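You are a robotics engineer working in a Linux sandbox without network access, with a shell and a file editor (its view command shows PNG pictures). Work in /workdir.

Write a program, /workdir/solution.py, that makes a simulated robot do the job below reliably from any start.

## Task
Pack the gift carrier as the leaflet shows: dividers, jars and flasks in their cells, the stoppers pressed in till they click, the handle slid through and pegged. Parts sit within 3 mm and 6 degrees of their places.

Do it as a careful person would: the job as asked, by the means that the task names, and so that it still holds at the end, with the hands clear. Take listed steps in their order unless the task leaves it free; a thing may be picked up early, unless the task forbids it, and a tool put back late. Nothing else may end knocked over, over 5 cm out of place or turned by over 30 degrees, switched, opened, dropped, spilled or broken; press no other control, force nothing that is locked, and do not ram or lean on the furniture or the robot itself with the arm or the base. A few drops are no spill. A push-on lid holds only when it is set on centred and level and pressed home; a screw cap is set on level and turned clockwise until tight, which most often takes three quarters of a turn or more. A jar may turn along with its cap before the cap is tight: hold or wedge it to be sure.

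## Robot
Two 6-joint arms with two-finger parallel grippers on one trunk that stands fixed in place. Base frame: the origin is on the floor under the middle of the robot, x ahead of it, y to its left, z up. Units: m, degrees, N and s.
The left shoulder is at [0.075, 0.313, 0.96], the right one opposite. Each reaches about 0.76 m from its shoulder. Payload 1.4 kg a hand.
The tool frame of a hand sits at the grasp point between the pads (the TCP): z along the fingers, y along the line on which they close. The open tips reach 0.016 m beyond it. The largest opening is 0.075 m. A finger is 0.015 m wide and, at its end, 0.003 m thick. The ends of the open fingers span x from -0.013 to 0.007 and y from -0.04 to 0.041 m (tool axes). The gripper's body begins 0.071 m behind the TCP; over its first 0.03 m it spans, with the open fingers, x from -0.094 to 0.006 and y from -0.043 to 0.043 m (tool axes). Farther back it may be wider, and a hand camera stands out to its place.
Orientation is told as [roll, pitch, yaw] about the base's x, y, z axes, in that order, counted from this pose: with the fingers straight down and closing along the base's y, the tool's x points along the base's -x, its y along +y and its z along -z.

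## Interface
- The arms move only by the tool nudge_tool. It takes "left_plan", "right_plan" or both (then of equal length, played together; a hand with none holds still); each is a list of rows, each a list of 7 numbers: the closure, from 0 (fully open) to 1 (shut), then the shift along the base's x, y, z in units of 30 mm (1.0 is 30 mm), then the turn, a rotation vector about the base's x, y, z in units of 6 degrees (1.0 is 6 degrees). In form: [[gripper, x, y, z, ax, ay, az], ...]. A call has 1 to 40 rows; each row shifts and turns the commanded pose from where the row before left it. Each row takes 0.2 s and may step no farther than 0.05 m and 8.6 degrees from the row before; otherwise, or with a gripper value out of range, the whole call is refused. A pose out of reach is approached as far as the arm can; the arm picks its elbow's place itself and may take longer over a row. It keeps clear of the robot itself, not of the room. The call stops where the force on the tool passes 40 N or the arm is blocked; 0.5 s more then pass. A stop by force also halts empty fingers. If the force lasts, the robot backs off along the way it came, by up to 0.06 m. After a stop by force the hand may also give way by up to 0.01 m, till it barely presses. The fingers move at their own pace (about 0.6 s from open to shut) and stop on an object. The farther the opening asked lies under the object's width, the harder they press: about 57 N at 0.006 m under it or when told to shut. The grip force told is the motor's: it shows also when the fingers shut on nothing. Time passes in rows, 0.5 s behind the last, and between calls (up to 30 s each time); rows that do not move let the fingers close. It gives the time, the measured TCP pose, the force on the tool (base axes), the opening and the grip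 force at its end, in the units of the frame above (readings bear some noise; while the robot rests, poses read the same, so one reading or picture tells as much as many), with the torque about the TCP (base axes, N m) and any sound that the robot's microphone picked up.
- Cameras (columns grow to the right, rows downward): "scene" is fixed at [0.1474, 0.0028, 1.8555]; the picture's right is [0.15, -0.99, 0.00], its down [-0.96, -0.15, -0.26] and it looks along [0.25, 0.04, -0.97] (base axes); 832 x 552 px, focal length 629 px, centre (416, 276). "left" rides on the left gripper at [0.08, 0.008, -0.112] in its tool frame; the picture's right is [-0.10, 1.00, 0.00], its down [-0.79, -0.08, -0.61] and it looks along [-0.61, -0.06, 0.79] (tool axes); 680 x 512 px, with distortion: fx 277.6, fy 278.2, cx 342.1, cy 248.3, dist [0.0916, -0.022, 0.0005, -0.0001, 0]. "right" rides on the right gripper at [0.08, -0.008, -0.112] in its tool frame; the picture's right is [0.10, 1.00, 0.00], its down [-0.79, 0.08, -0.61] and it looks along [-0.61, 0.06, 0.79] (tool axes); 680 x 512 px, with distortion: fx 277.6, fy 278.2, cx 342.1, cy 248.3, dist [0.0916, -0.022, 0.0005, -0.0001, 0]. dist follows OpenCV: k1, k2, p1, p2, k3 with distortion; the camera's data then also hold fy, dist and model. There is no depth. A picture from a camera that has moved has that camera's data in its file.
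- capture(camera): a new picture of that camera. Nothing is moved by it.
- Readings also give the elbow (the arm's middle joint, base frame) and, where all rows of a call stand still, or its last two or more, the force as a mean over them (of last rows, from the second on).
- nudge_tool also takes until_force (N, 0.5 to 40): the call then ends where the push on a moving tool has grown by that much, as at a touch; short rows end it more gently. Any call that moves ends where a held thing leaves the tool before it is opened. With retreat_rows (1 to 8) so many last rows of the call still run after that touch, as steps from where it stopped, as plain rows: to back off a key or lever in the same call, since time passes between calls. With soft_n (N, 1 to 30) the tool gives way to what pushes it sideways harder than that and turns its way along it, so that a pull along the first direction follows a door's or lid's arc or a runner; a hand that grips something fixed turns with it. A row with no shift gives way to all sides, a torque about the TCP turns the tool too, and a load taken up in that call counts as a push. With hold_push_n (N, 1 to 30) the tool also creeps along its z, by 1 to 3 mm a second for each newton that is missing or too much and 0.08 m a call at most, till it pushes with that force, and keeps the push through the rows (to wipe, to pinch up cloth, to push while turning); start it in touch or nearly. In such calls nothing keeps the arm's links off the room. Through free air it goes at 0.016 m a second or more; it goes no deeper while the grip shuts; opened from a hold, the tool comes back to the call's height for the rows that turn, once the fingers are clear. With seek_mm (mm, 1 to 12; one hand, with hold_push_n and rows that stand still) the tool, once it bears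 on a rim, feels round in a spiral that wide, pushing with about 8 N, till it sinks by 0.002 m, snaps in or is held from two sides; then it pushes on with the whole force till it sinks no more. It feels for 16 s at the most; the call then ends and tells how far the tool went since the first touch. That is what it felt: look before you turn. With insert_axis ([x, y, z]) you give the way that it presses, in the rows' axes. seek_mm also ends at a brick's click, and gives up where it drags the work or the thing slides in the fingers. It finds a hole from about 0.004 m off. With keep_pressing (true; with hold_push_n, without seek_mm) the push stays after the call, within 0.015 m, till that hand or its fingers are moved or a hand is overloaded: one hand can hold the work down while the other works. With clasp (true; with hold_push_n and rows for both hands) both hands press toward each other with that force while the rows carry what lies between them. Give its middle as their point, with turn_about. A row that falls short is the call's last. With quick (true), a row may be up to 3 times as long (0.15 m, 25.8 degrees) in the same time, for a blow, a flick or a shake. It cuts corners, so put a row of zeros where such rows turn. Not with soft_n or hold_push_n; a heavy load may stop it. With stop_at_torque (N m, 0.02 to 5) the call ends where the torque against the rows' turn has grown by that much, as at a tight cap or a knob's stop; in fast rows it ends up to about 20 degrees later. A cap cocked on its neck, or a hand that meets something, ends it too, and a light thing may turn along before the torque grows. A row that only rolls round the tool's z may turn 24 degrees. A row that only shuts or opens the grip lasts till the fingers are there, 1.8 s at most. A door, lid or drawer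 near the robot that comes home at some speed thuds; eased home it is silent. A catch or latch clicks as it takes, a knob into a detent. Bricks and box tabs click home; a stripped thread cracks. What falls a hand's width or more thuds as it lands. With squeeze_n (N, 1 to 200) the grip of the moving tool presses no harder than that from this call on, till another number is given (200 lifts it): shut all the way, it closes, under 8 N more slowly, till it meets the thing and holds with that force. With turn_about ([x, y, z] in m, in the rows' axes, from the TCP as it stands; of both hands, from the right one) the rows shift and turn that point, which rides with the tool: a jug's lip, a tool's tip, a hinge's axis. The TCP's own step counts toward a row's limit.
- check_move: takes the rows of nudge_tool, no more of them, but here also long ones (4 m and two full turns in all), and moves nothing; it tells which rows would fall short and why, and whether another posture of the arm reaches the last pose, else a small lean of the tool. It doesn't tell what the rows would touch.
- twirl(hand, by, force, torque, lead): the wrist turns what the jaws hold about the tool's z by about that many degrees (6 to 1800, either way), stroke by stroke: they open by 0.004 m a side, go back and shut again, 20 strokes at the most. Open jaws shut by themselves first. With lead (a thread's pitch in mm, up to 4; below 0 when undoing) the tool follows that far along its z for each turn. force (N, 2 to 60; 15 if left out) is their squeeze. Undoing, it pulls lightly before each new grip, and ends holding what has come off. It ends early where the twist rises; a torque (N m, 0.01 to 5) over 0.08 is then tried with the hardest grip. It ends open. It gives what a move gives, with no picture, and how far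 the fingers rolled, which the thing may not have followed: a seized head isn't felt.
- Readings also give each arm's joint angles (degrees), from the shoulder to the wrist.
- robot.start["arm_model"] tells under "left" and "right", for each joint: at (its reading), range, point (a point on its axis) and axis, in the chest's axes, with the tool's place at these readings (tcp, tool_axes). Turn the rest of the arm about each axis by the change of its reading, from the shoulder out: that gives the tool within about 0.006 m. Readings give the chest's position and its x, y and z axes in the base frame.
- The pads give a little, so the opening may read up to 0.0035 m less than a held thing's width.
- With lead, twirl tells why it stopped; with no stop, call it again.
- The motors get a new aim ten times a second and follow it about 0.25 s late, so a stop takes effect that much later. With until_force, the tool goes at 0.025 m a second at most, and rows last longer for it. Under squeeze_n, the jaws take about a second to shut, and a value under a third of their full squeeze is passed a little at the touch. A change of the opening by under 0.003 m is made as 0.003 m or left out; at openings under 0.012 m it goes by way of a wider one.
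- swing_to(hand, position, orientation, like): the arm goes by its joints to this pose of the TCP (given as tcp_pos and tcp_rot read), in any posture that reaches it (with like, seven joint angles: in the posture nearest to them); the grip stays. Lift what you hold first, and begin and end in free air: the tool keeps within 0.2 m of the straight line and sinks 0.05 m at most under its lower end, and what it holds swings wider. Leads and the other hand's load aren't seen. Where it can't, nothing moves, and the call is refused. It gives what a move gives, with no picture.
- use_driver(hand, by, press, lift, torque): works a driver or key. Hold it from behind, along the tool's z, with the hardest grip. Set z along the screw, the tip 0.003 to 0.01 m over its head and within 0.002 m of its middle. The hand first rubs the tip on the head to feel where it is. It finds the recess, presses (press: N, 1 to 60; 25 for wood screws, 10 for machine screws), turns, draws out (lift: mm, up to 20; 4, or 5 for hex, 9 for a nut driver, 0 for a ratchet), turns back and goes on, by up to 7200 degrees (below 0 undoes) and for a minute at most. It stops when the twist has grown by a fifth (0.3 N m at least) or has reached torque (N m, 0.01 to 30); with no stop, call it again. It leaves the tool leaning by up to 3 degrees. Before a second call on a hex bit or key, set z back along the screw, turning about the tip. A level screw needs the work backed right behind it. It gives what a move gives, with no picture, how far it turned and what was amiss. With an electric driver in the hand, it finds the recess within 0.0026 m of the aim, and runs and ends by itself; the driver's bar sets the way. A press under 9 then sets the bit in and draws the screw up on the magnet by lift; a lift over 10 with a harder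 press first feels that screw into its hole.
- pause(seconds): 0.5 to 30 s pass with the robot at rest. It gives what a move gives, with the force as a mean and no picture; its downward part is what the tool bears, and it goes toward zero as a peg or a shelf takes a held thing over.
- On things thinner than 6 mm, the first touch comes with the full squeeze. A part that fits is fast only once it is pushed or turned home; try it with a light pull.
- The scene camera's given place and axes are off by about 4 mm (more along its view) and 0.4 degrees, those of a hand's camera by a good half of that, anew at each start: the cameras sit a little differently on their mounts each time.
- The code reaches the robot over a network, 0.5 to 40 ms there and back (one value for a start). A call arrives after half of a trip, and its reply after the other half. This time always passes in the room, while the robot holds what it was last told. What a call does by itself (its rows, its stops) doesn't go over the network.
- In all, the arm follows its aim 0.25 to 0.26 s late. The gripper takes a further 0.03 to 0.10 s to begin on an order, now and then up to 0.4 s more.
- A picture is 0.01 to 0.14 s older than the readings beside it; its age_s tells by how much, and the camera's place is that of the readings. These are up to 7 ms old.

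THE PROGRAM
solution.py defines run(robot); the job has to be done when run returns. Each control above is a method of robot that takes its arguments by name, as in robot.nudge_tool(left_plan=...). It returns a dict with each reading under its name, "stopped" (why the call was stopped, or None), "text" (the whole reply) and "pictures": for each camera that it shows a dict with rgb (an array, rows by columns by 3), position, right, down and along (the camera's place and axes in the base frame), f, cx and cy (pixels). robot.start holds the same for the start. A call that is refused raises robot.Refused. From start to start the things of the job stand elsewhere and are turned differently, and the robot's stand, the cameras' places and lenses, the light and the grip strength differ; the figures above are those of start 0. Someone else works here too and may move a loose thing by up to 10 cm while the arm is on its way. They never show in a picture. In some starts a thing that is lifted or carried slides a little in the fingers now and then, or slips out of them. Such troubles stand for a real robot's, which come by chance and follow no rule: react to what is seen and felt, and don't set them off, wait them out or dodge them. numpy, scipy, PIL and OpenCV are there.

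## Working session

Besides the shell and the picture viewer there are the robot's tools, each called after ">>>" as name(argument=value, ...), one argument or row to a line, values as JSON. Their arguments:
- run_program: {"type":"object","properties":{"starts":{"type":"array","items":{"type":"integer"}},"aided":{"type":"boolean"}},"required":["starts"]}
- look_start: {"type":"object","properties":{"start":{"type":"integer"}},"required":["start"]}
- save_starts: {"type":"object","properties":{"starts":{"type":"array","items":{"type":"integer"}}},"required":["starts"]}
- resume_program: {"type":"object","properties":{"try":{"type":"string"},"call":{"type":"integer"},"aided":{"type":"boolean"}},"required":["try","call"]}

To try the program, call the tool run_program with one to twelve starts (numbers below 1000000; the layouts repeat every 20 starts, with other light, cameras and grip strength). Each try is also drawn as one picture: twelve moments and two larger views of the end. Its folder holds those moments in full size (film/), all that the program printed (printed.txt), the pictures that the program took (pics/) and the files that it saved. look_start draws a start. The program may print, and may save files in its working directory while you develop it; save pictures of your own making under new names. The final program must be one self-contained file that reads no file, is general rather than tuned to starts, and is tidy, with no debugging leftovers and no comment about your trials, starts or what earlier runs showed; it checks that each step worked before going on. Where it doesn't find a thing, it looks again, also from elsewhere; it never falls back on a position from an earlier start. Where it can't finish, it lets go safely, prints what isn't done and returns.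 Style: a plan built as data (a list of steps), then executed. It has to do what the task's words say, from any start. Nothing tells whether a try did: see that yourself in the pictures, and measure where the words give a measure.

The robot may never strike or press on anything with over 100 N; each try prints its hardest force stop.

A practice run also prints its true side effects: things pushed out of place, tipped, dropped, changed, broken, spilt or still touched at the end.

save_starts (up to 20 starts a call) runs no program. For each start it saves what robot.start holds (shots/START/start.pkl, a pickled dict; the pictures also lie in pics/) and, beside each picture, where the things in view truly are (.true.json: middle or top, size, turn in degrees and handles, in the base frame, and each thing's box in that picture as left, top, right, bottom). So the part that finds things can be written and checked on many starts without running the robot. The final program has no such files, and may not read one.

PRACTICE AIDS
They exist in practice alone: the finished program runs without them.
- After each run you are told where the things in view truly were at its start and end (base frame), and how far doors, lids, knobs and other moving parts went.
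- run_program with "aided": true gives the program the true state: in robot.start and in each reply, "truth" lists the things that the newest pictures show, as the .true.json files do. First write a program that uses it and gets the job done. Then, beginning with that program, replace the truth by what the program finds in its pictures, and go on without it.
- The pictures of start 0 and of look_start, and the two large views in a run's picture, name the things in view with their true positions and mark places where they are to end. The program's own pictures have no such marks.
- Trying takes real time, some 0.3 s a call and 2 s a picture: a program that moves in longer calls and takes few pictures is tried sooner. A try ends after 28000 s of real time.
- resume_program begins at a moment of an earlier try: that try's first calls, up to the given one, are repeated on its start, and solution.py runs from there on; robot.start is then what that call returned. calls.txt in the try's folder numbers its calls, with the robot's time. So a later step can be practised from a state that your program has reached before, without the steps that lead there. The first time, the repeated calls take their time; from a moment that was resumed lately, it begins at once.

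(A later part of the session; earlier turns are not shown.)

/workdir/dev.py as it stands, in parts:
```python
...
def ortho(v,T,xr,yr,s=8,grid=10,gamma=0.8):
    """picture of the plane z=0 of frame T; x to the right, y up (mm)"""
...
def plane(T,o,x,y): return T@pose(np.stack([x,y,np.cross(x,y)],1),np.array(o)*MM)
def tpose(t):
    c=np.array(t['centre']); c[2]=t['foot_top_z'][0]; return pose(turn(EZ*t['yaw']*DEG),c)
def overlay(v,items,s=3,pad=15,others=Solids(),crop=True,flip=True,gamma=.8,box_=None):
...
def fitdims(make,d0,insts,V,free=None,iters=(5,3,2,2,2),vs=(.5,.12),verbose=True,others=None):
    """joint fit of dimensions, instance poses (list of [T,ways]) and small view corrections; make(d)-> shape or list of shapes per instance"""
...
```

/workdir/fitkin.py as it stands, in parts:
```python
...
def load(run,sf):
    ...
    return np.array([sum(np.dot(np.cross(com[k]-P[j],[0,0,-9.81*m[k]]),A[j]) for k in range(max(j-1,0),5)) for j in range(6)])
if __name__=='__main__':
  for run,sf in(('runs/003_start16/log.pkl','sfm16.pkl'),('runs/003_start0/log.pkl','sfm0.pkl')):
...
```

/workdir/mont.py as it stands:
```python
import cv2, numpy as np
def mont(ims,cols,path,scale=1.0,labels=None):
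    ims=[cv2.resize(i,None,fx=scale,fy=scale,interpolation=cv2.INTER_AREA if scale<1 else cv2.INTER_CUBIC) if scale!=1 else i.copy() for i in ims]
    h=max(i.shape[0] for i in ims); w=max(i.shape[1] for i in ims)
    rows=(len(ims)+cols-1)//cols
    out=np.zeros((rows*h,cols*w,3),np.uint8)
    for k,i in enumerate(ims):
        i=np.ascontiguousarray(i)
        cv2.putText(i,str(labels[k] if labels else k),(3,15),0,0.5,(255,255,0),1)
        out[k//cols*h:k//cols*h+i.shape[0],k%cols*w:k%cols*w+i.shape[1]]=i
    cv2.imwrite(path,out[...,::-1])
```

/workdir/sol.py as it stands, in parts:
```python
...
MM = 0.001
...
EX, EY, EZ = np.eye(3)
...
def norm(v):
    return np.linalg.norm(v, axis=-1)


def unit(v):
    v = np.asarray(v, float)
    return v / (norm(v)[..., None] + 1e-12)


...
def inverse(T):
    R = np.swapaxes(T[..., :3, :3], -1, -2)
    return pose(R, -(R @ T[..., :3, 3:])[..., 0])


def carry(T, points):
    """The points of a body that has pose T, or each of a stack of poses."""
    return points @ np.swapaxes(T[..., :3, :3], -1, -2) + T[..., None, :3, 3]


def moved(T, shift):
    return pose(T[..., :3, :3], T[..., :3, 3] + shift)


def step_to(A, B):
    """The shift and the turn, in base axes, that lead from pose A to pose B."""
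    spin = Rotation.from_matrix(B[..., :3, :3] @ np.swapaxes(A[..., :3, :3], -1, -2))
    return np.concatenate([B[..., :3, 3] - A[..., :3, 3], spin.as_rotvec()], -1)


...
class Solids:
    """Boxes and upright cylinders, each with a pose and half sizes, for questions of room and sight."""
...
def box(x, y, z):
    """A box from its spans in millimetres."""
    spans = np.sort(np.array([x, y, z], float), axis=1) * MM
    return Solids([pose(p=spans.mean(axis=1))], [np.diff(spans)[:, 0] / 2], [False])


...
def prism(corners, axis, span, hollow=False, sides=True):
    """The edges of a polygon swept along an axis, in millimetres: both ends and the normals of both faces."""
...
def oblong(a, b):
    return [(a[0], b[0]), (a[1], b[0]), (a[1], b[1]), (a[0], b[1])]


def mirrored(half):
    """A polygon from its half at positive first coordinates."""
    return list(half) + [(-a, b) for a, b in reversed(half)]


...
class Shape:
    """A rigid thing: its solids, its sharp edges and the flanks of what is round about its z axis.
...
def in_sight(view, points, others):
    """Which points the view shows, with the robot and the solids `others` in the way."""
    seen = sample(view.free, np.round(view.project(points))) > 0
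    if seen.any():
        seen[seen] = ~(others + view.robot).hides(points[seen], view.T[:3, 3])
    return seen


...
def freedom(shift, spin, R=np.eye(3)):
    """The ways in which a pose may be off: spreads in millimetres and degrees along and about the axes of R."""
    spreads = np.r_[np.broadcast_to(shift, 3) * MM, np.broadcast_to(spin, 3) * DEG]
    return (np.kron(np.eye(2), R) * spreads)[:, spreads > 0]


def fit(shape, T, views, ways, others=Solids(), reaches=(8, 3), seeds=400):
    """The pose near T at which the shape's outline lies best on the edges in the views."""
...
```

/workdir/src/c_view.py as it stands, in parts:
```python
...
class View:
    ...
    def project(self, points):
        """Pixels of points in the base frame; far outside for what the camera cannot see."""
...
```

View /workdir/start0/pics/000_scene.png

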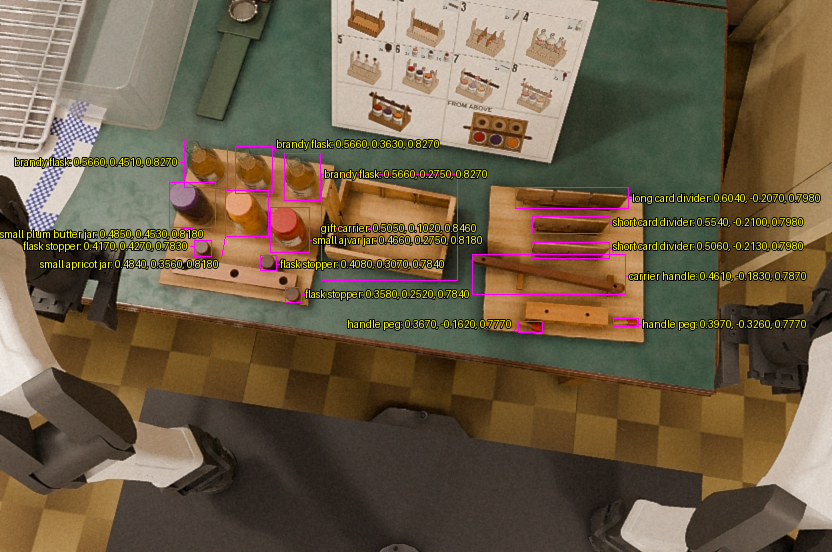

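View /workdir/v/a.png

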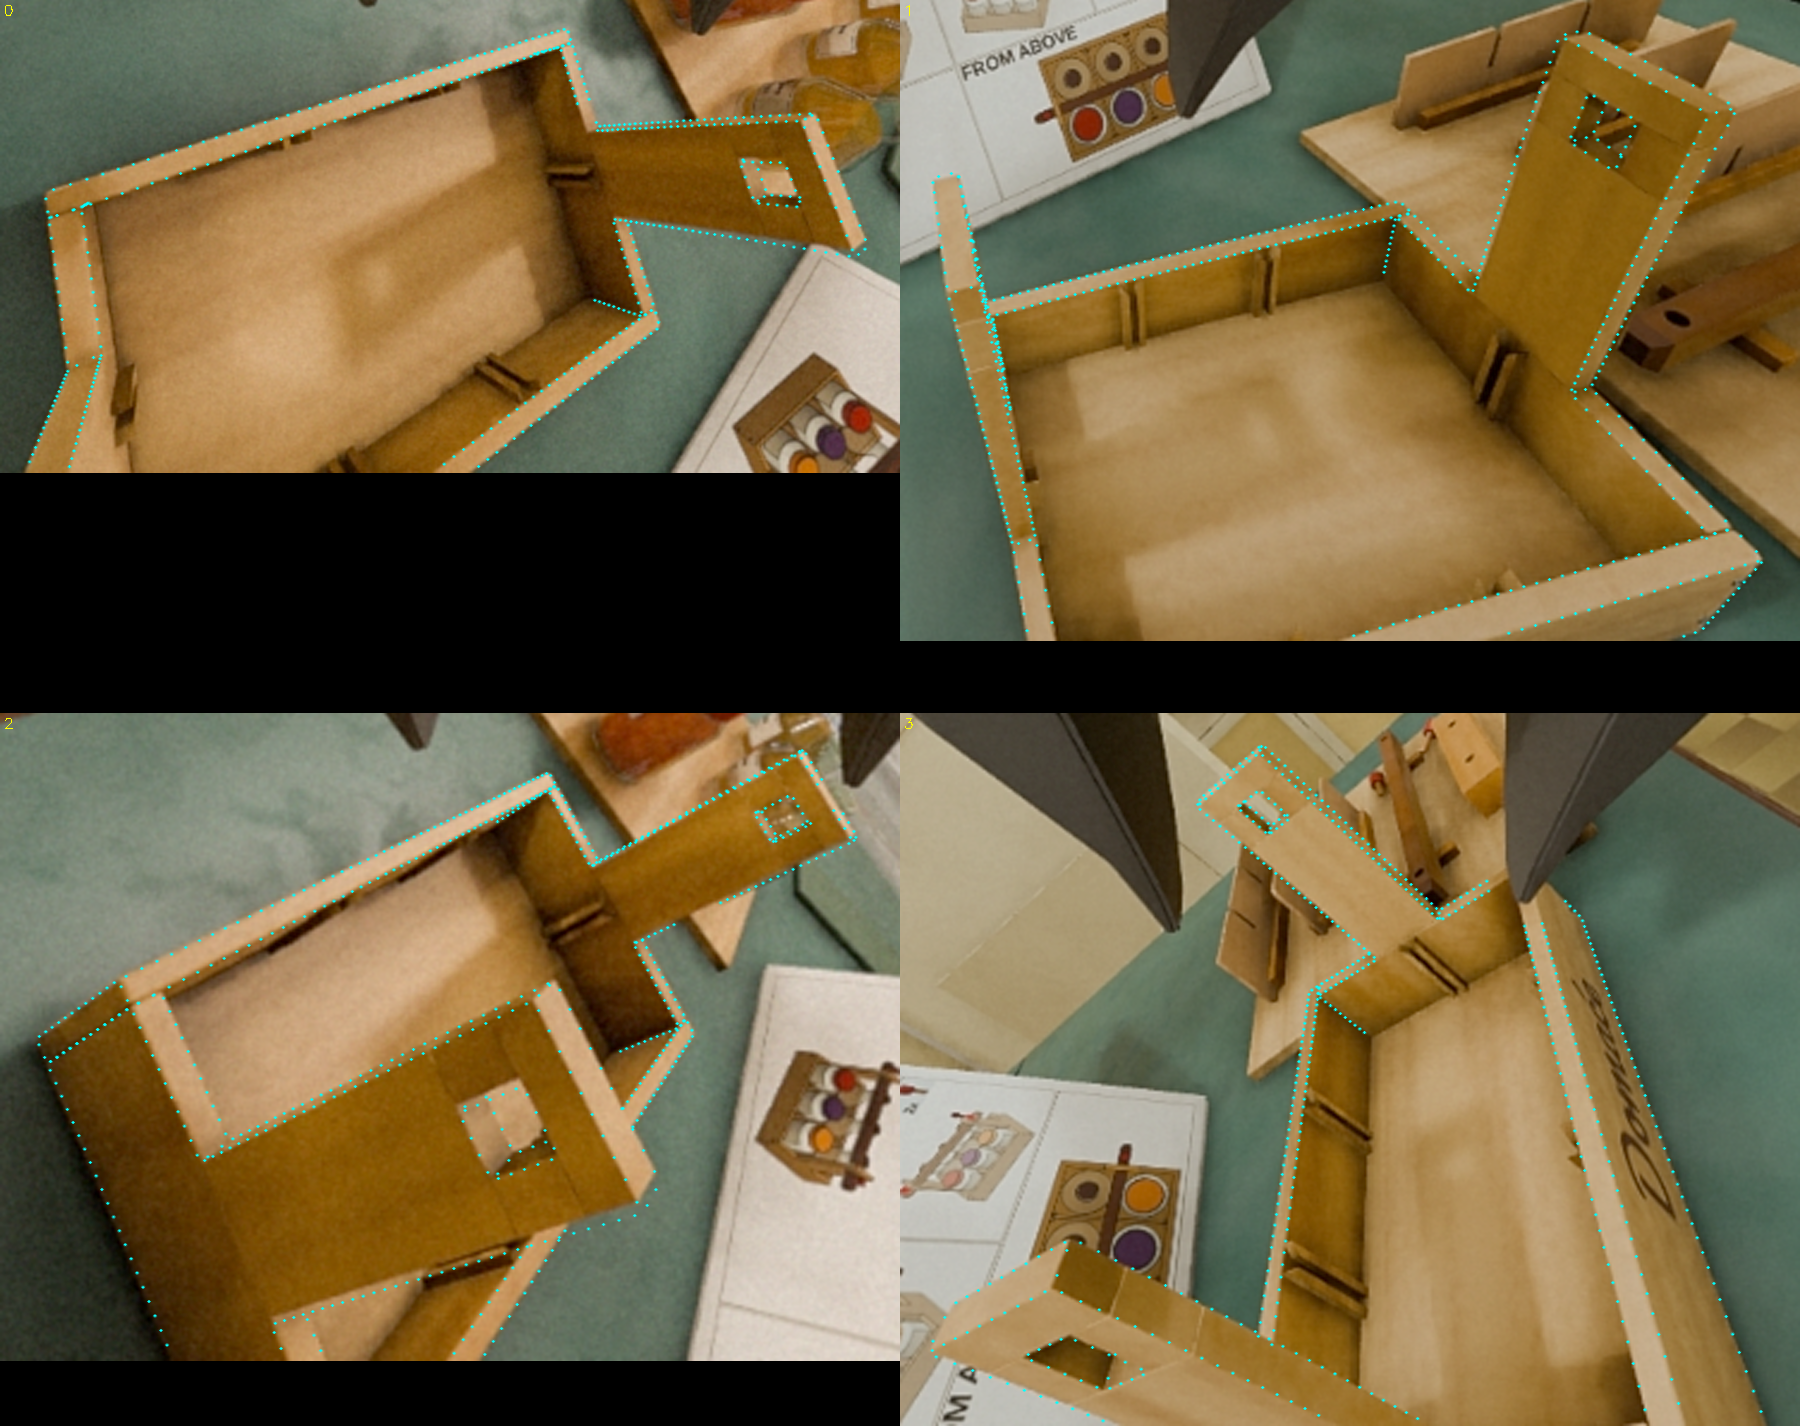

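```bash
cd /workdir && cat > t4.py <<'E'
from dev import *
ch,V,pts,TT=pickle.load(open('cal16.pkl','rb'))
for t in TT: print({k:v for k,v in t.items() if k not in('box',)})
def carrier(d):
    L,W,t,h,pw,H,ww,w0,w1,t2=[d[k] for k in 'L W t h pw H ww w0 w1 t2'.split()]
    edges=[];sol=[box((-L,L),(-W,W),(0,8))]
    for s in(1,-1):
        edges+=[prism(oblong((-L,L),(0,h)),1,(s*W,s*(W-t))),prism(mirrored([(W-t,0),(W-t,h),(pw,h),(pw,H)]),0,(s*L,s*(L-t2))),prism(oblong((-ww,ww),(w0,w1)),0,(s*L,s*(L-t2)),True)]
        x=(s*L,s*(L-t2))
        sol+=[box((-L,L),(s*W,s*(W-t)),(0,h)),box(x,(-W,W),(0,h)),box(x,(-pw,pw),(0,w0)),box(x,(-pw,pw),(w1,H)),box(x,(ww,pw),(0,H)),box(x,(-ww,-pw),(0,H))]
    return Shape(sol,edges,spacing=4.137)
d=dict(L=104,W=71.5,t=8,h=48,pw=20,H=172,ww=7.5,w0=140,w1=160,t2=8)
vs=[V[i] for i in(1,2,3,4,5,6,7,8,9,28,29,30,31,32,33,35,36,46,48,55,57)]
m=fit(carrier(d),tpose(TT[0]),vs,freedom(10,1.),reaches=(20,12,8,3),seeds=3000); print(m.score,step_to(tpose(TT[0]),m.T)*U)
d,(T,)=fitdims(carrier,d,[(m.T,freedom(3,.7))],vs,vs=(.2,.05)); print(step_to(tpose(TT[0]),T)*U)
mont([overlay(V[i],[(carrier(d),T)],box_=900) for i in(4,35,8,30)],2,'v/a.png')
G=tpose(TT[0])@inverse(T)
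for v in V: v.T=G@v.T; v.cache={}
pickle.dump((ch,V,carry(G,pts),TT),open('cal16b.pkl','wb'))
p=carry(G,pts); z=p[(p[:,0]>.3)&(p[:,0]<.7)&(abs(p[:,1])<.5),2]; print(np.histogram(z,np.arange(.750,.781,.001))[0])
E
python t4.py
```

```text
{'name': 'gift carrier', 'centre': [0.437, 0.033, 0.846], 'size': [0.208, 0.143, 0.172], 'yaw': -102.0, 'tilt': 0, 'foot_top_z': [0.76, 0.932]}
{'name': 'long card divider', 'centre': [0.547, -0.256, 0.798], 'size': [0.191, 0.003, 0.056], 'yaw': -94.0, 'tilt': 0, 'foot_top_z': [0.77, 0.826]}
{'name': 'carrier handle', 'centre': [0.397, -0.246, 0.787], 'size': [0.268, 0.014, 0.018], 'yaw': -94.0, 'tilt': 0, 'foot_top_z': [0.778, 0.796]}
{'name': 'small ajvar jar', 'centre': [0.418, 0.282, 0.818], 'size': [0.056, 0.056, 0.096], 'yaw': -90.0, 'tilt': 0, 'foot_top_z': [0.77, 0.866]}
{'name': 'brandy flask', 'centre': [0.518, 0.458, 0.827], 'size': [0.056, 0.056, 0.115], 'yaw': -90.0, 'tilt': 0, 'foot_top_z': [0.77, 0.885]}
{'name': 'small plum butter jar', 'centre': [0.437, 0.49, 0.818], 'size': [0.056, 0.056, 0.096], 'yaw': -55.0, 'tilt': 0, 'foot_top_z': [0.77, 0.866]}
{'name': 'brandy flask', 'centre': [0.518, 0.37, 0.827], 'size': [0.056, 0.056, 0.115], 'yaw': -90.0, 'tilt': 0, 'foot_top_z': [0.77, 0.885]}
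{'name': 'small apricot jar', 'centre': [0.399, 0.379, 0.818], 'size': [0.056, 0.056, 0.096], 'yaw': -177.0, 'tilt': 0, 'foot_top_z': [0.77, 0.866]}
{'name': 'brandy flask', 'centre': [0.518, 0.282, 0.827], 'size': [0.056, 0.056, 0.115], 'yaw': -90.0, 'tilt': 0, 'foot_top_z': [0.77, 0.885]}
{'name': 'short card divider', 'centre': [0.497, -0.253, 0.798], 'size': [0.126, 0.003, 0.056], 'yaw': -94.0, 'tilt': 0, 'foot_top_z': [0.77, 0.826]}
{'name': 'handle peg', 'centre': [0.358, -0.338, 0.777], 'size': [0.014, 0.014, 0.04], 'yaw': -35.0, 'tilt': 90, 'foot_top_z': [0.77, 0.784]}
{'name': 'short card divider', 'centre': [0.449, -0.25, 0.798], 'size': [0.126, 0.003, 0.056], 'yaw': -94.0, 'tilt': 0, 'foot_top_z': [0.77, 0.826]}
{'name': 'handle peg', 'centre': [0.419, -0.331, 0.777], 'size': [0.014, 0.014, 0.04], 'yaw': -2.0, 'tilt': 90, 'foot_top_z': [0.77, 0.784]}
{'name': 'flask stopper', 'centre': [0.299, 0.451, 0.783], 'size': [0.025, 0.025, 0.027], 'yaw': 55.0, 'tilt': 0, 'foot_top_z': [0.77, 0.797]}
{'name': 'flask stopper', 'centre': [0.333, 0.37, 0.784], 'size': [0.025, 0.025, 0.027], 'yaw': -90.0, 'tilt': 0, 'foot_top_z': [0.771, 0.798]}
{'name': 'flask stopper', 'centre': [0.333, 0.282, 0.784], 'size': [0.025, 0.025, 0.027], 'yaw': -90.0, 'tilt': 0, 'foot_top_z': [0.771, 0.798]}
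0.7835504325952559 [-2.03 -0.68 -8.88 -0.09  0.09 -0.03]
score 0.80 n 9369 L=104.04(0.05) W=71.43(0.04) t=7.79(0.03) h=48.28(0.10) pw=19.82(0.03) H=170.94(0.14) ww=7.76(0.06) w0=139.06(0.16) w1=158.39(0.17) t2=7.82(0.03)
[-2.21 -0.64 -8.93 -0.07  0.16 -0.06]
[ 0  0  0  0  1  1  0  1  0  0  0  0  2  4  6  4  7  2  8 14  2  5  2  3  6 10  6 10  8  4  6]
```

```bash
cd /workdir && cat > t5.py <<'E'
from dev import *
ch,V,pts,TT=pickle.load(open('cal16b.pkl','rb'))
T=tpose(TT[0])
def best(P,n,vs=V,k=2,oth=Solids()):
    sc=[]
    for v in vs:
        if v.name=='scene': sc.append(0);continue
        d=v.T[:3,3]-P; sc.append(in_sight(v,P[None],oth)[0]*max(unit(d)@n,0)/norm(d))
    return np.argsort(sc)[::-1][:k]
ims=[]
for o,x,y,xr,yr in(((0,63.5-4,0),EX,EZ,(10,55),(0,55)),((96-4,0,0),-EY,EZ,(-22,22),(0,55)),((-96+4,0,0),EY,EZ,(-22,22),(0,55))):
    P=plane(T,o,x,y)
    for i in best(carry(P,np.array([[np.mean(xr),np.mean(yr),0]])*MM)[0],P[:3,2],V[:37],3):
        ims.append(ortho(V[i],P,xr,yr,s=10,grid=5)); print(i)
mont(ims,3,'v/a.png')
E
python t5.py
```

```text
2
5
20
30
31
33
16
8
15
```

View /workdir/v/a.png

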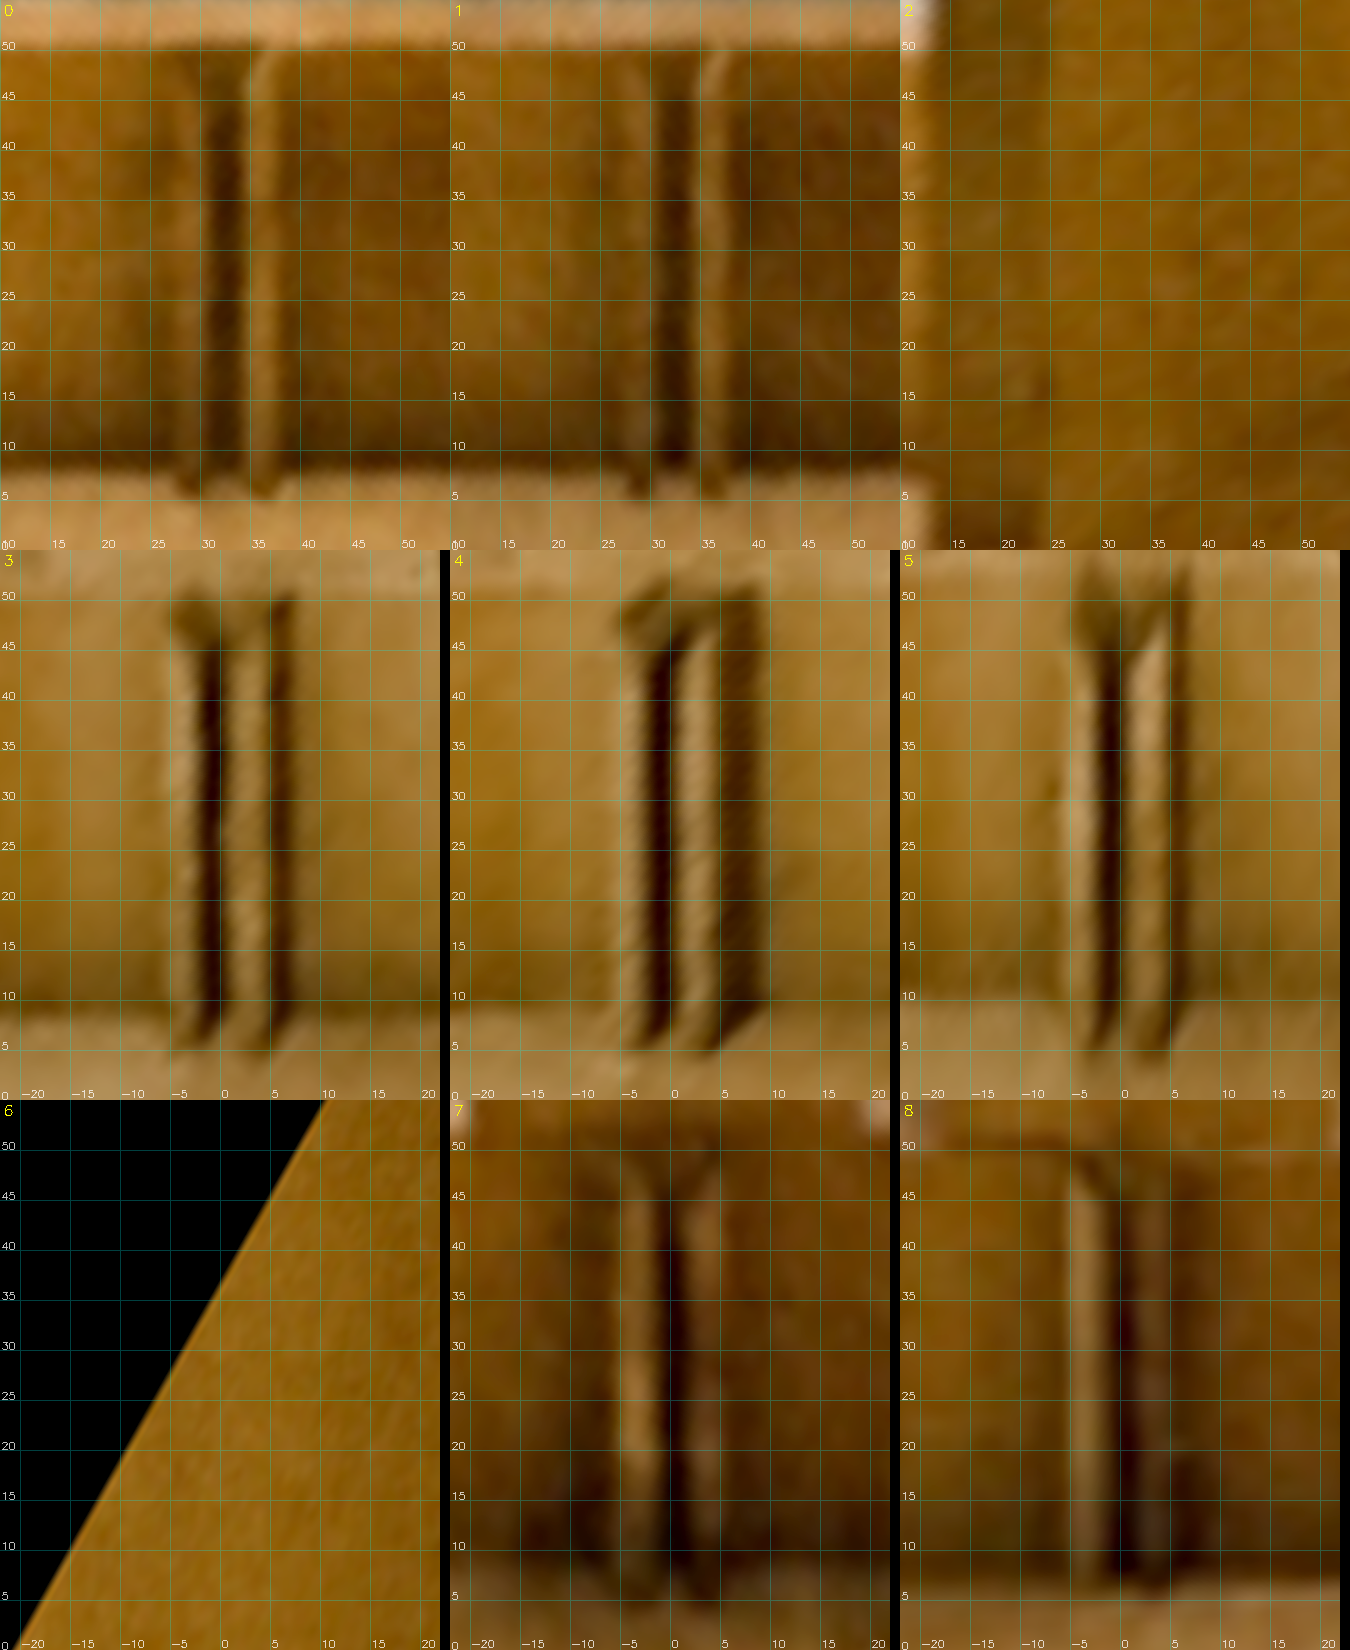

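```bash
cd /workdir && cat >> dev.py <<'E'
def bestviews(V,P,n,k=2,oth=Solids(),span=None):
    sc=[]
    for v in V:
        if v.name=='scene': sc.append(0);continue
        d=v.T[:3,3]-P; pts=P[None] if span is None else span
        sc.append(in_sight(v,pts,oth).all()*max(unit(d)@n,0)/norm(d))
    return np.argsort(sc)[::-1][:k]
def orthos(V,P,xr,yr,k=2,s=8,grid=10,oth=Solids()):
    c=carry(P,np.array([[np.mean(xr),np.mean(yr),0],[xr[0]*.8+xr[1]*.2,np.mean(yr),0],[xr[0]*.2+xr[1]*.8,np.mean(yr),0]])*MM)
    out=[]
    for i in bestviews(V,c[0],P[:3,2],k,oth,c):
        im=ortho(V[i],P,xr,yr,s=s,grid=grid); cv2.putText(im,'v%d'%i,(40,15),0,.5,(255,255,255),1); out.append(im)
    return out
E
cat > t5.py <<'E'
from dev import *
ch,V,pts,TT=pickle.load(open('cal16b.pkl','rb'))
for v in V: v.T=moved(v.T,[0,0,.0012])
ims=orthos(V,plane(tpose(TT[1]),(0,-1.5,0),EX,EZ),(-110,110),(-5,65),2,s=7,grid=10)
ims+=orthos(V,plane(tpose(TT[11]),(0,-1.5,0),EX,EZ),(-110,110),(-5,65),2,s=7,grid=10)
mont(ims,1,'v/a.png')
mont([V[i].rgb[::-1,::-1] for i in (10,11,12,13,14,15,16,17,18)],3,'v/b.png',labels=range(10,19))
E
python t5.py
```

```text
(no output)
```

View /workdir/v/a.png

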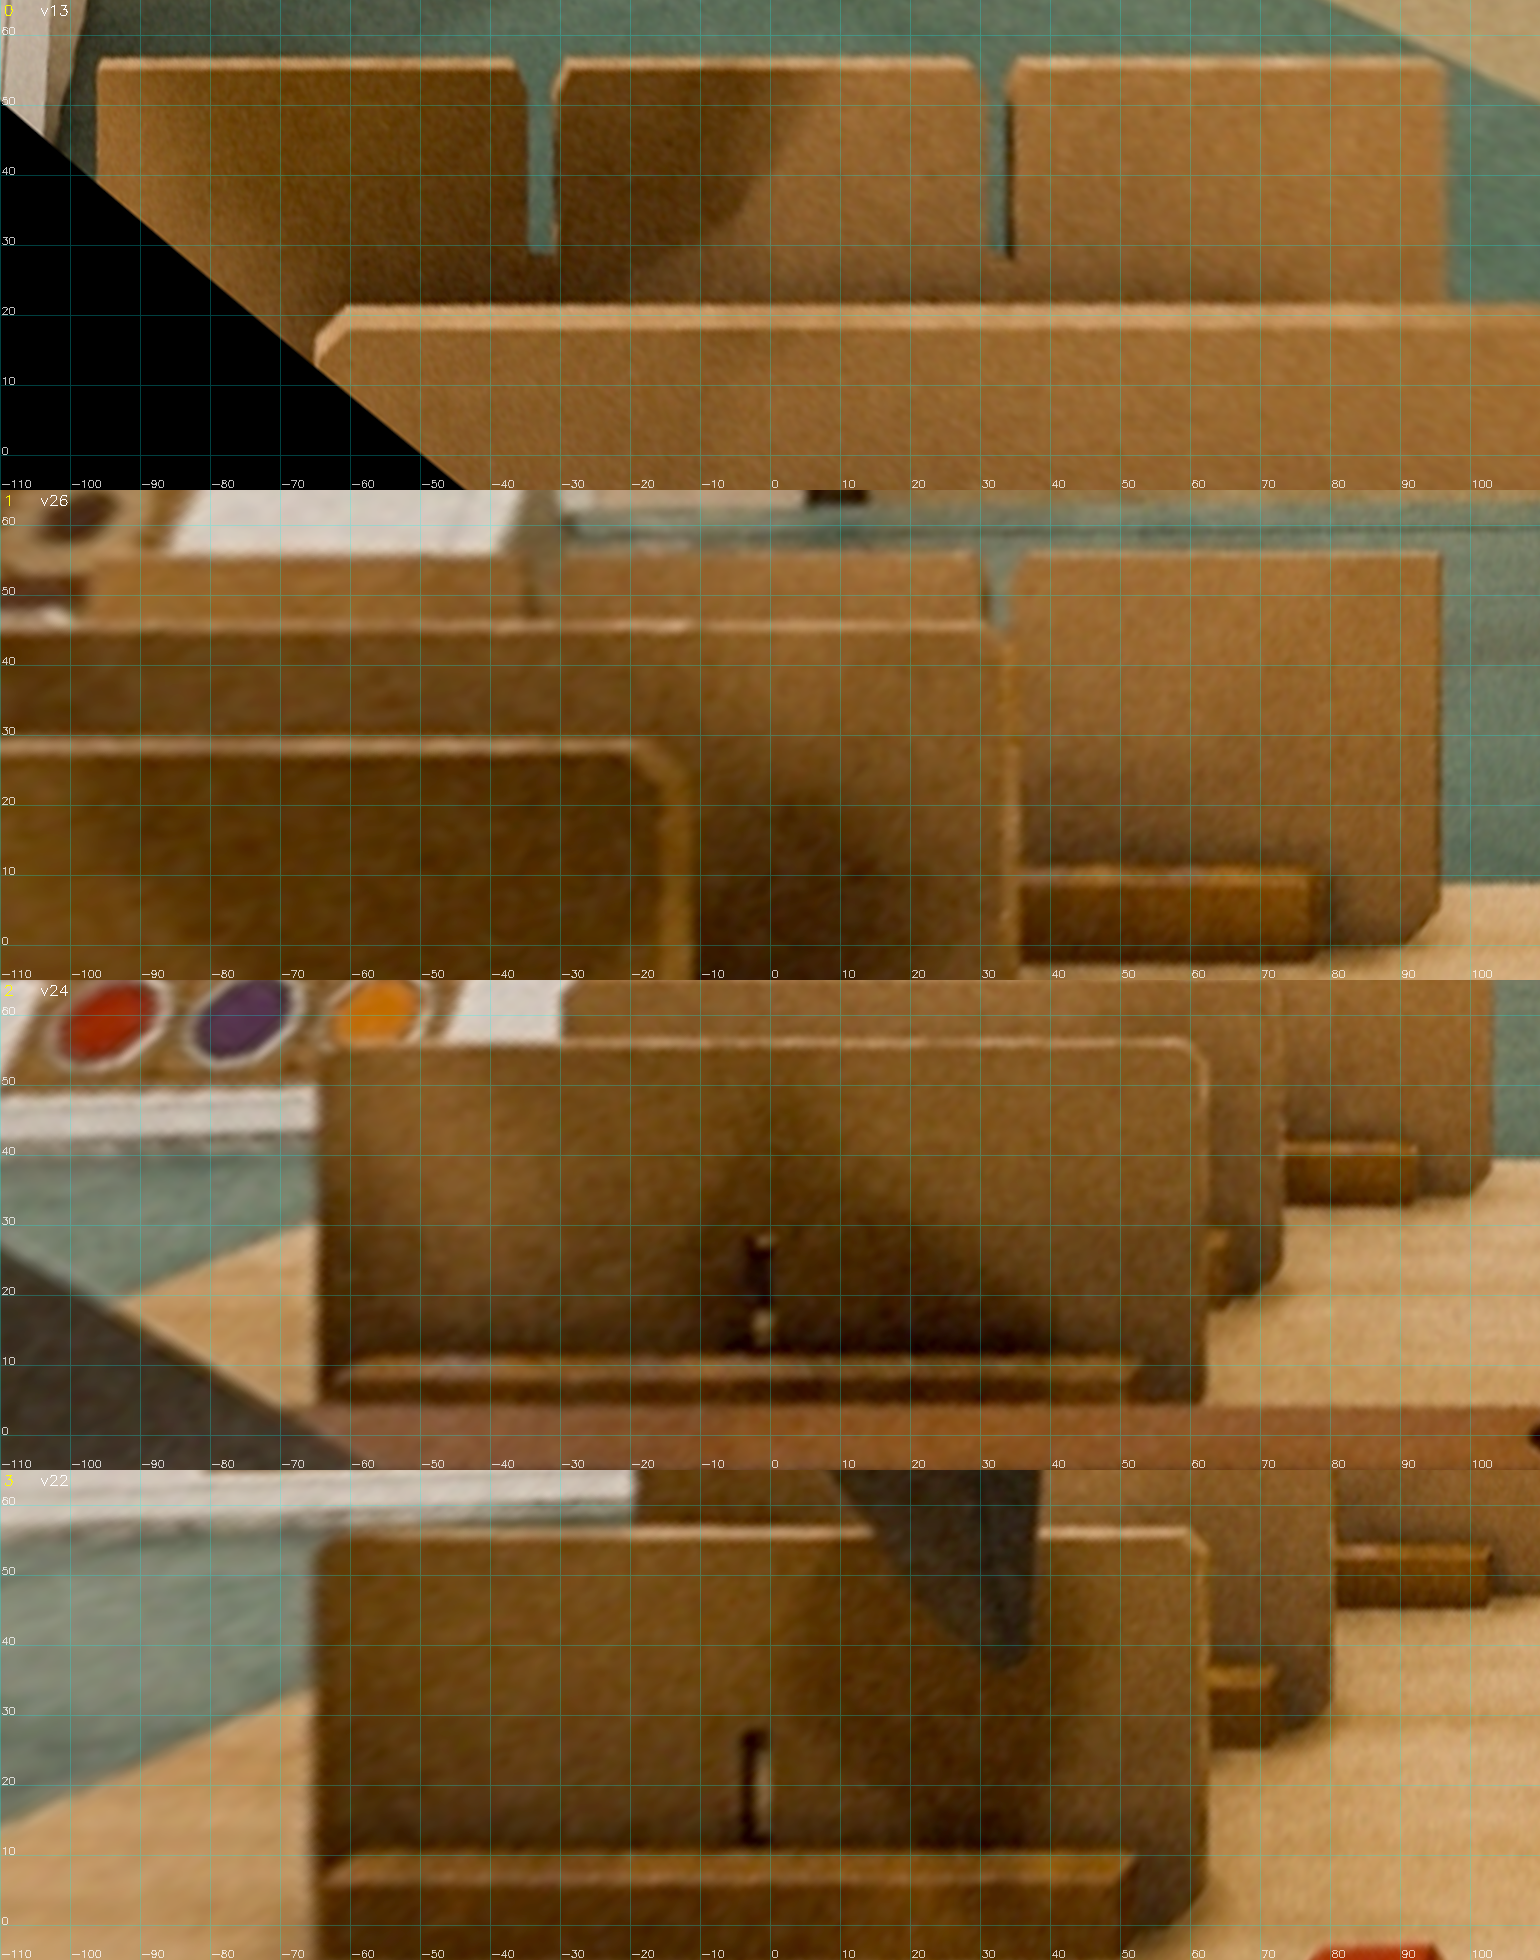

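View /workdir/v/b.png

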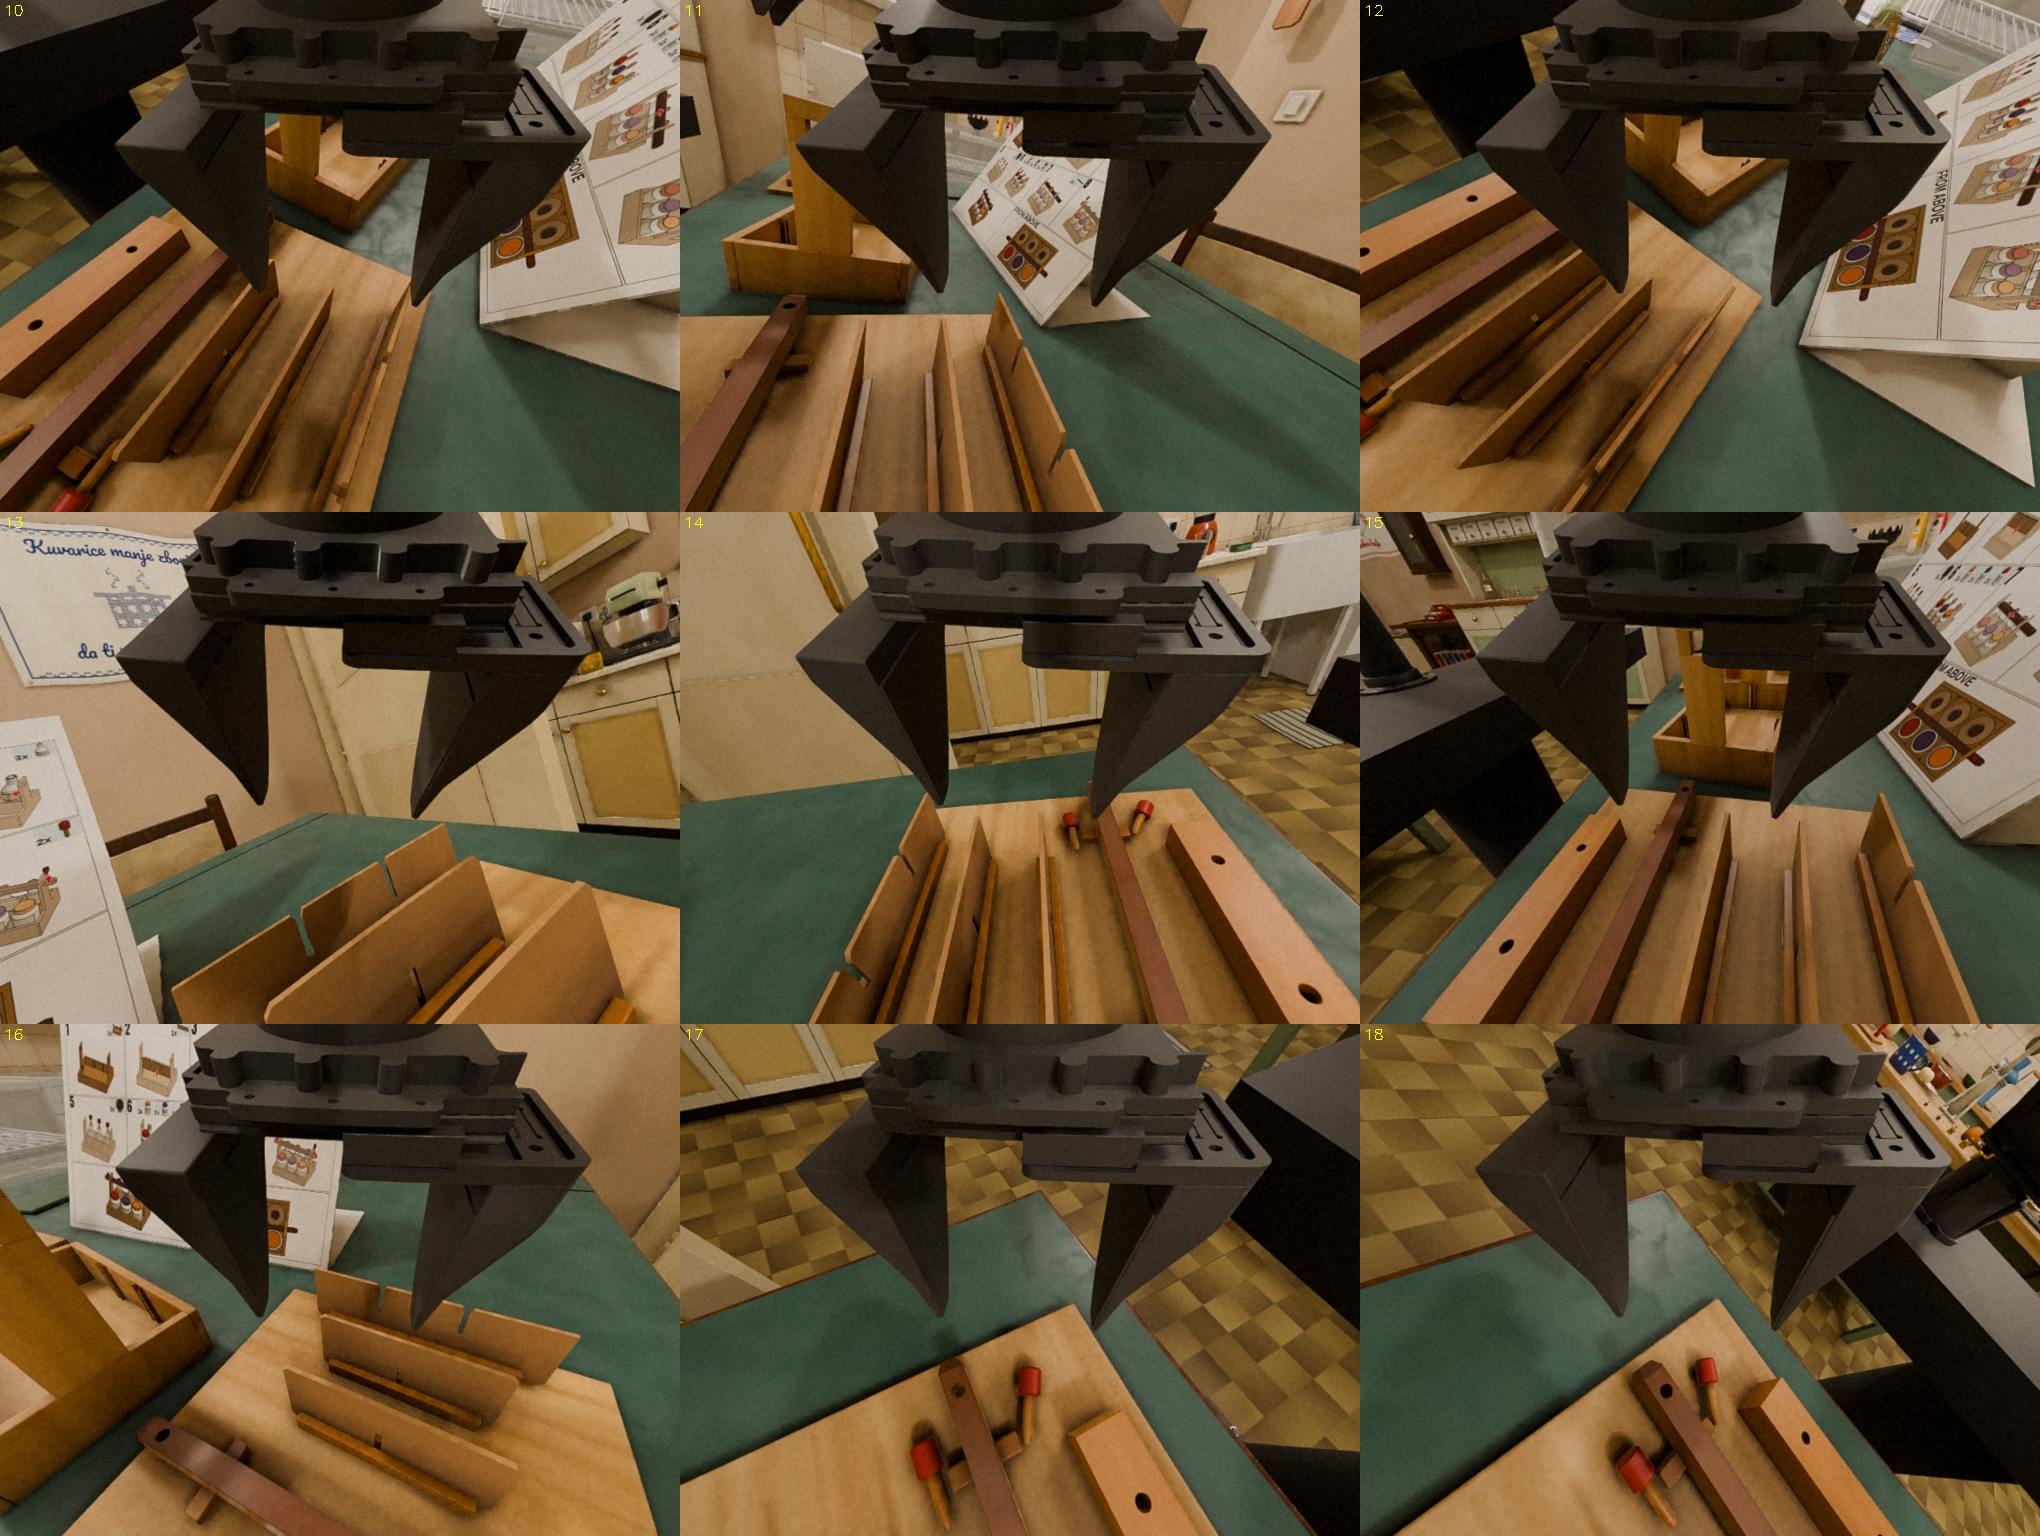

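```bash
cd /workdir && cat > t5.py <<'E'
from dev import *
ch,V,pts,TT=pickle.load(open('cal16b.pkl','rb'))
for v in V: v.T=moved(v.T,[0,0,.0012])
def med(P,xr,yr,s=4,minz=.75,vs=V):
    xs=np.arange(xr[0],xr[1],1/s)+.5/s; ys=np.arange(yr[1],yr[0],-1/s)-.5/s
    X=carry(P,(np.stack([*np.meshgrid(xs,ys),np.zeros((len(ys),len(xs)))],-1)*MM).reshape(-1,3)).reshape(len(ys),len(xs),3)
    st=[]
    for v in vs:
        uv=v.project(X).astype(np.float32); im=cv2.remap(v.rgb,uv,None,cv2.INTER_LINEAR).astype(np.float16); ok=(cv2.remap(v.free,uv,None,0)>0)&((unit(v.T[:3,3]-X)@P[:3,2])>minz)&(norm(X-v.T[:3,3])<.4)
        if ok.mean()>.02: im[~ok]=np.nan; st.append(im)
    im=np.nan_to_num(np.nanmedian(np.array(st,np.float32),0)); im=(255*(im/255)**.8).astype(np.uint8); o=im.copy()
    for x in np.arange(np.ceil(xr[0]/20)*20,xr[1],20):
        u=int((x-xr[0])*s); cv2.line(o,(u,0),(u,len(ys)),(0,255,255),1); cv2.putText(im,'%d'%x,(u+1,len(ys)-3),0,.4,(255,255,255),1)
    for y in np.arange(np.ceil(yr[0]/20)*20,yr[1],20):
        u=int((yr[1]-y)*s); cv2.line(o,(0,u),(len(xs),u),(0,255,255),1); cv2.putText(im,'%d'%y,(1,u-1),0,.4,(255,255,255),1)
    return cv2.addWeighted(im,.75,o,.25,0)
if __name__=='__main__':
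    T=tpose(TT[1])
    mont([med(plane(T,(0,0,z),EX,EY),(-160,160),(-270,40),3,.6) for z in(0,10,26,24)],2,'v/a.png')
    T=tpose(TT[6])
    mont([med(plane(T,(0,0,z),EX,EY),(-160,160),(-260,50),3,.6) for z in(0,14)],2,'v/b.png')
E
python t5.py 2>/dev/null
```

```text
(no output)
```

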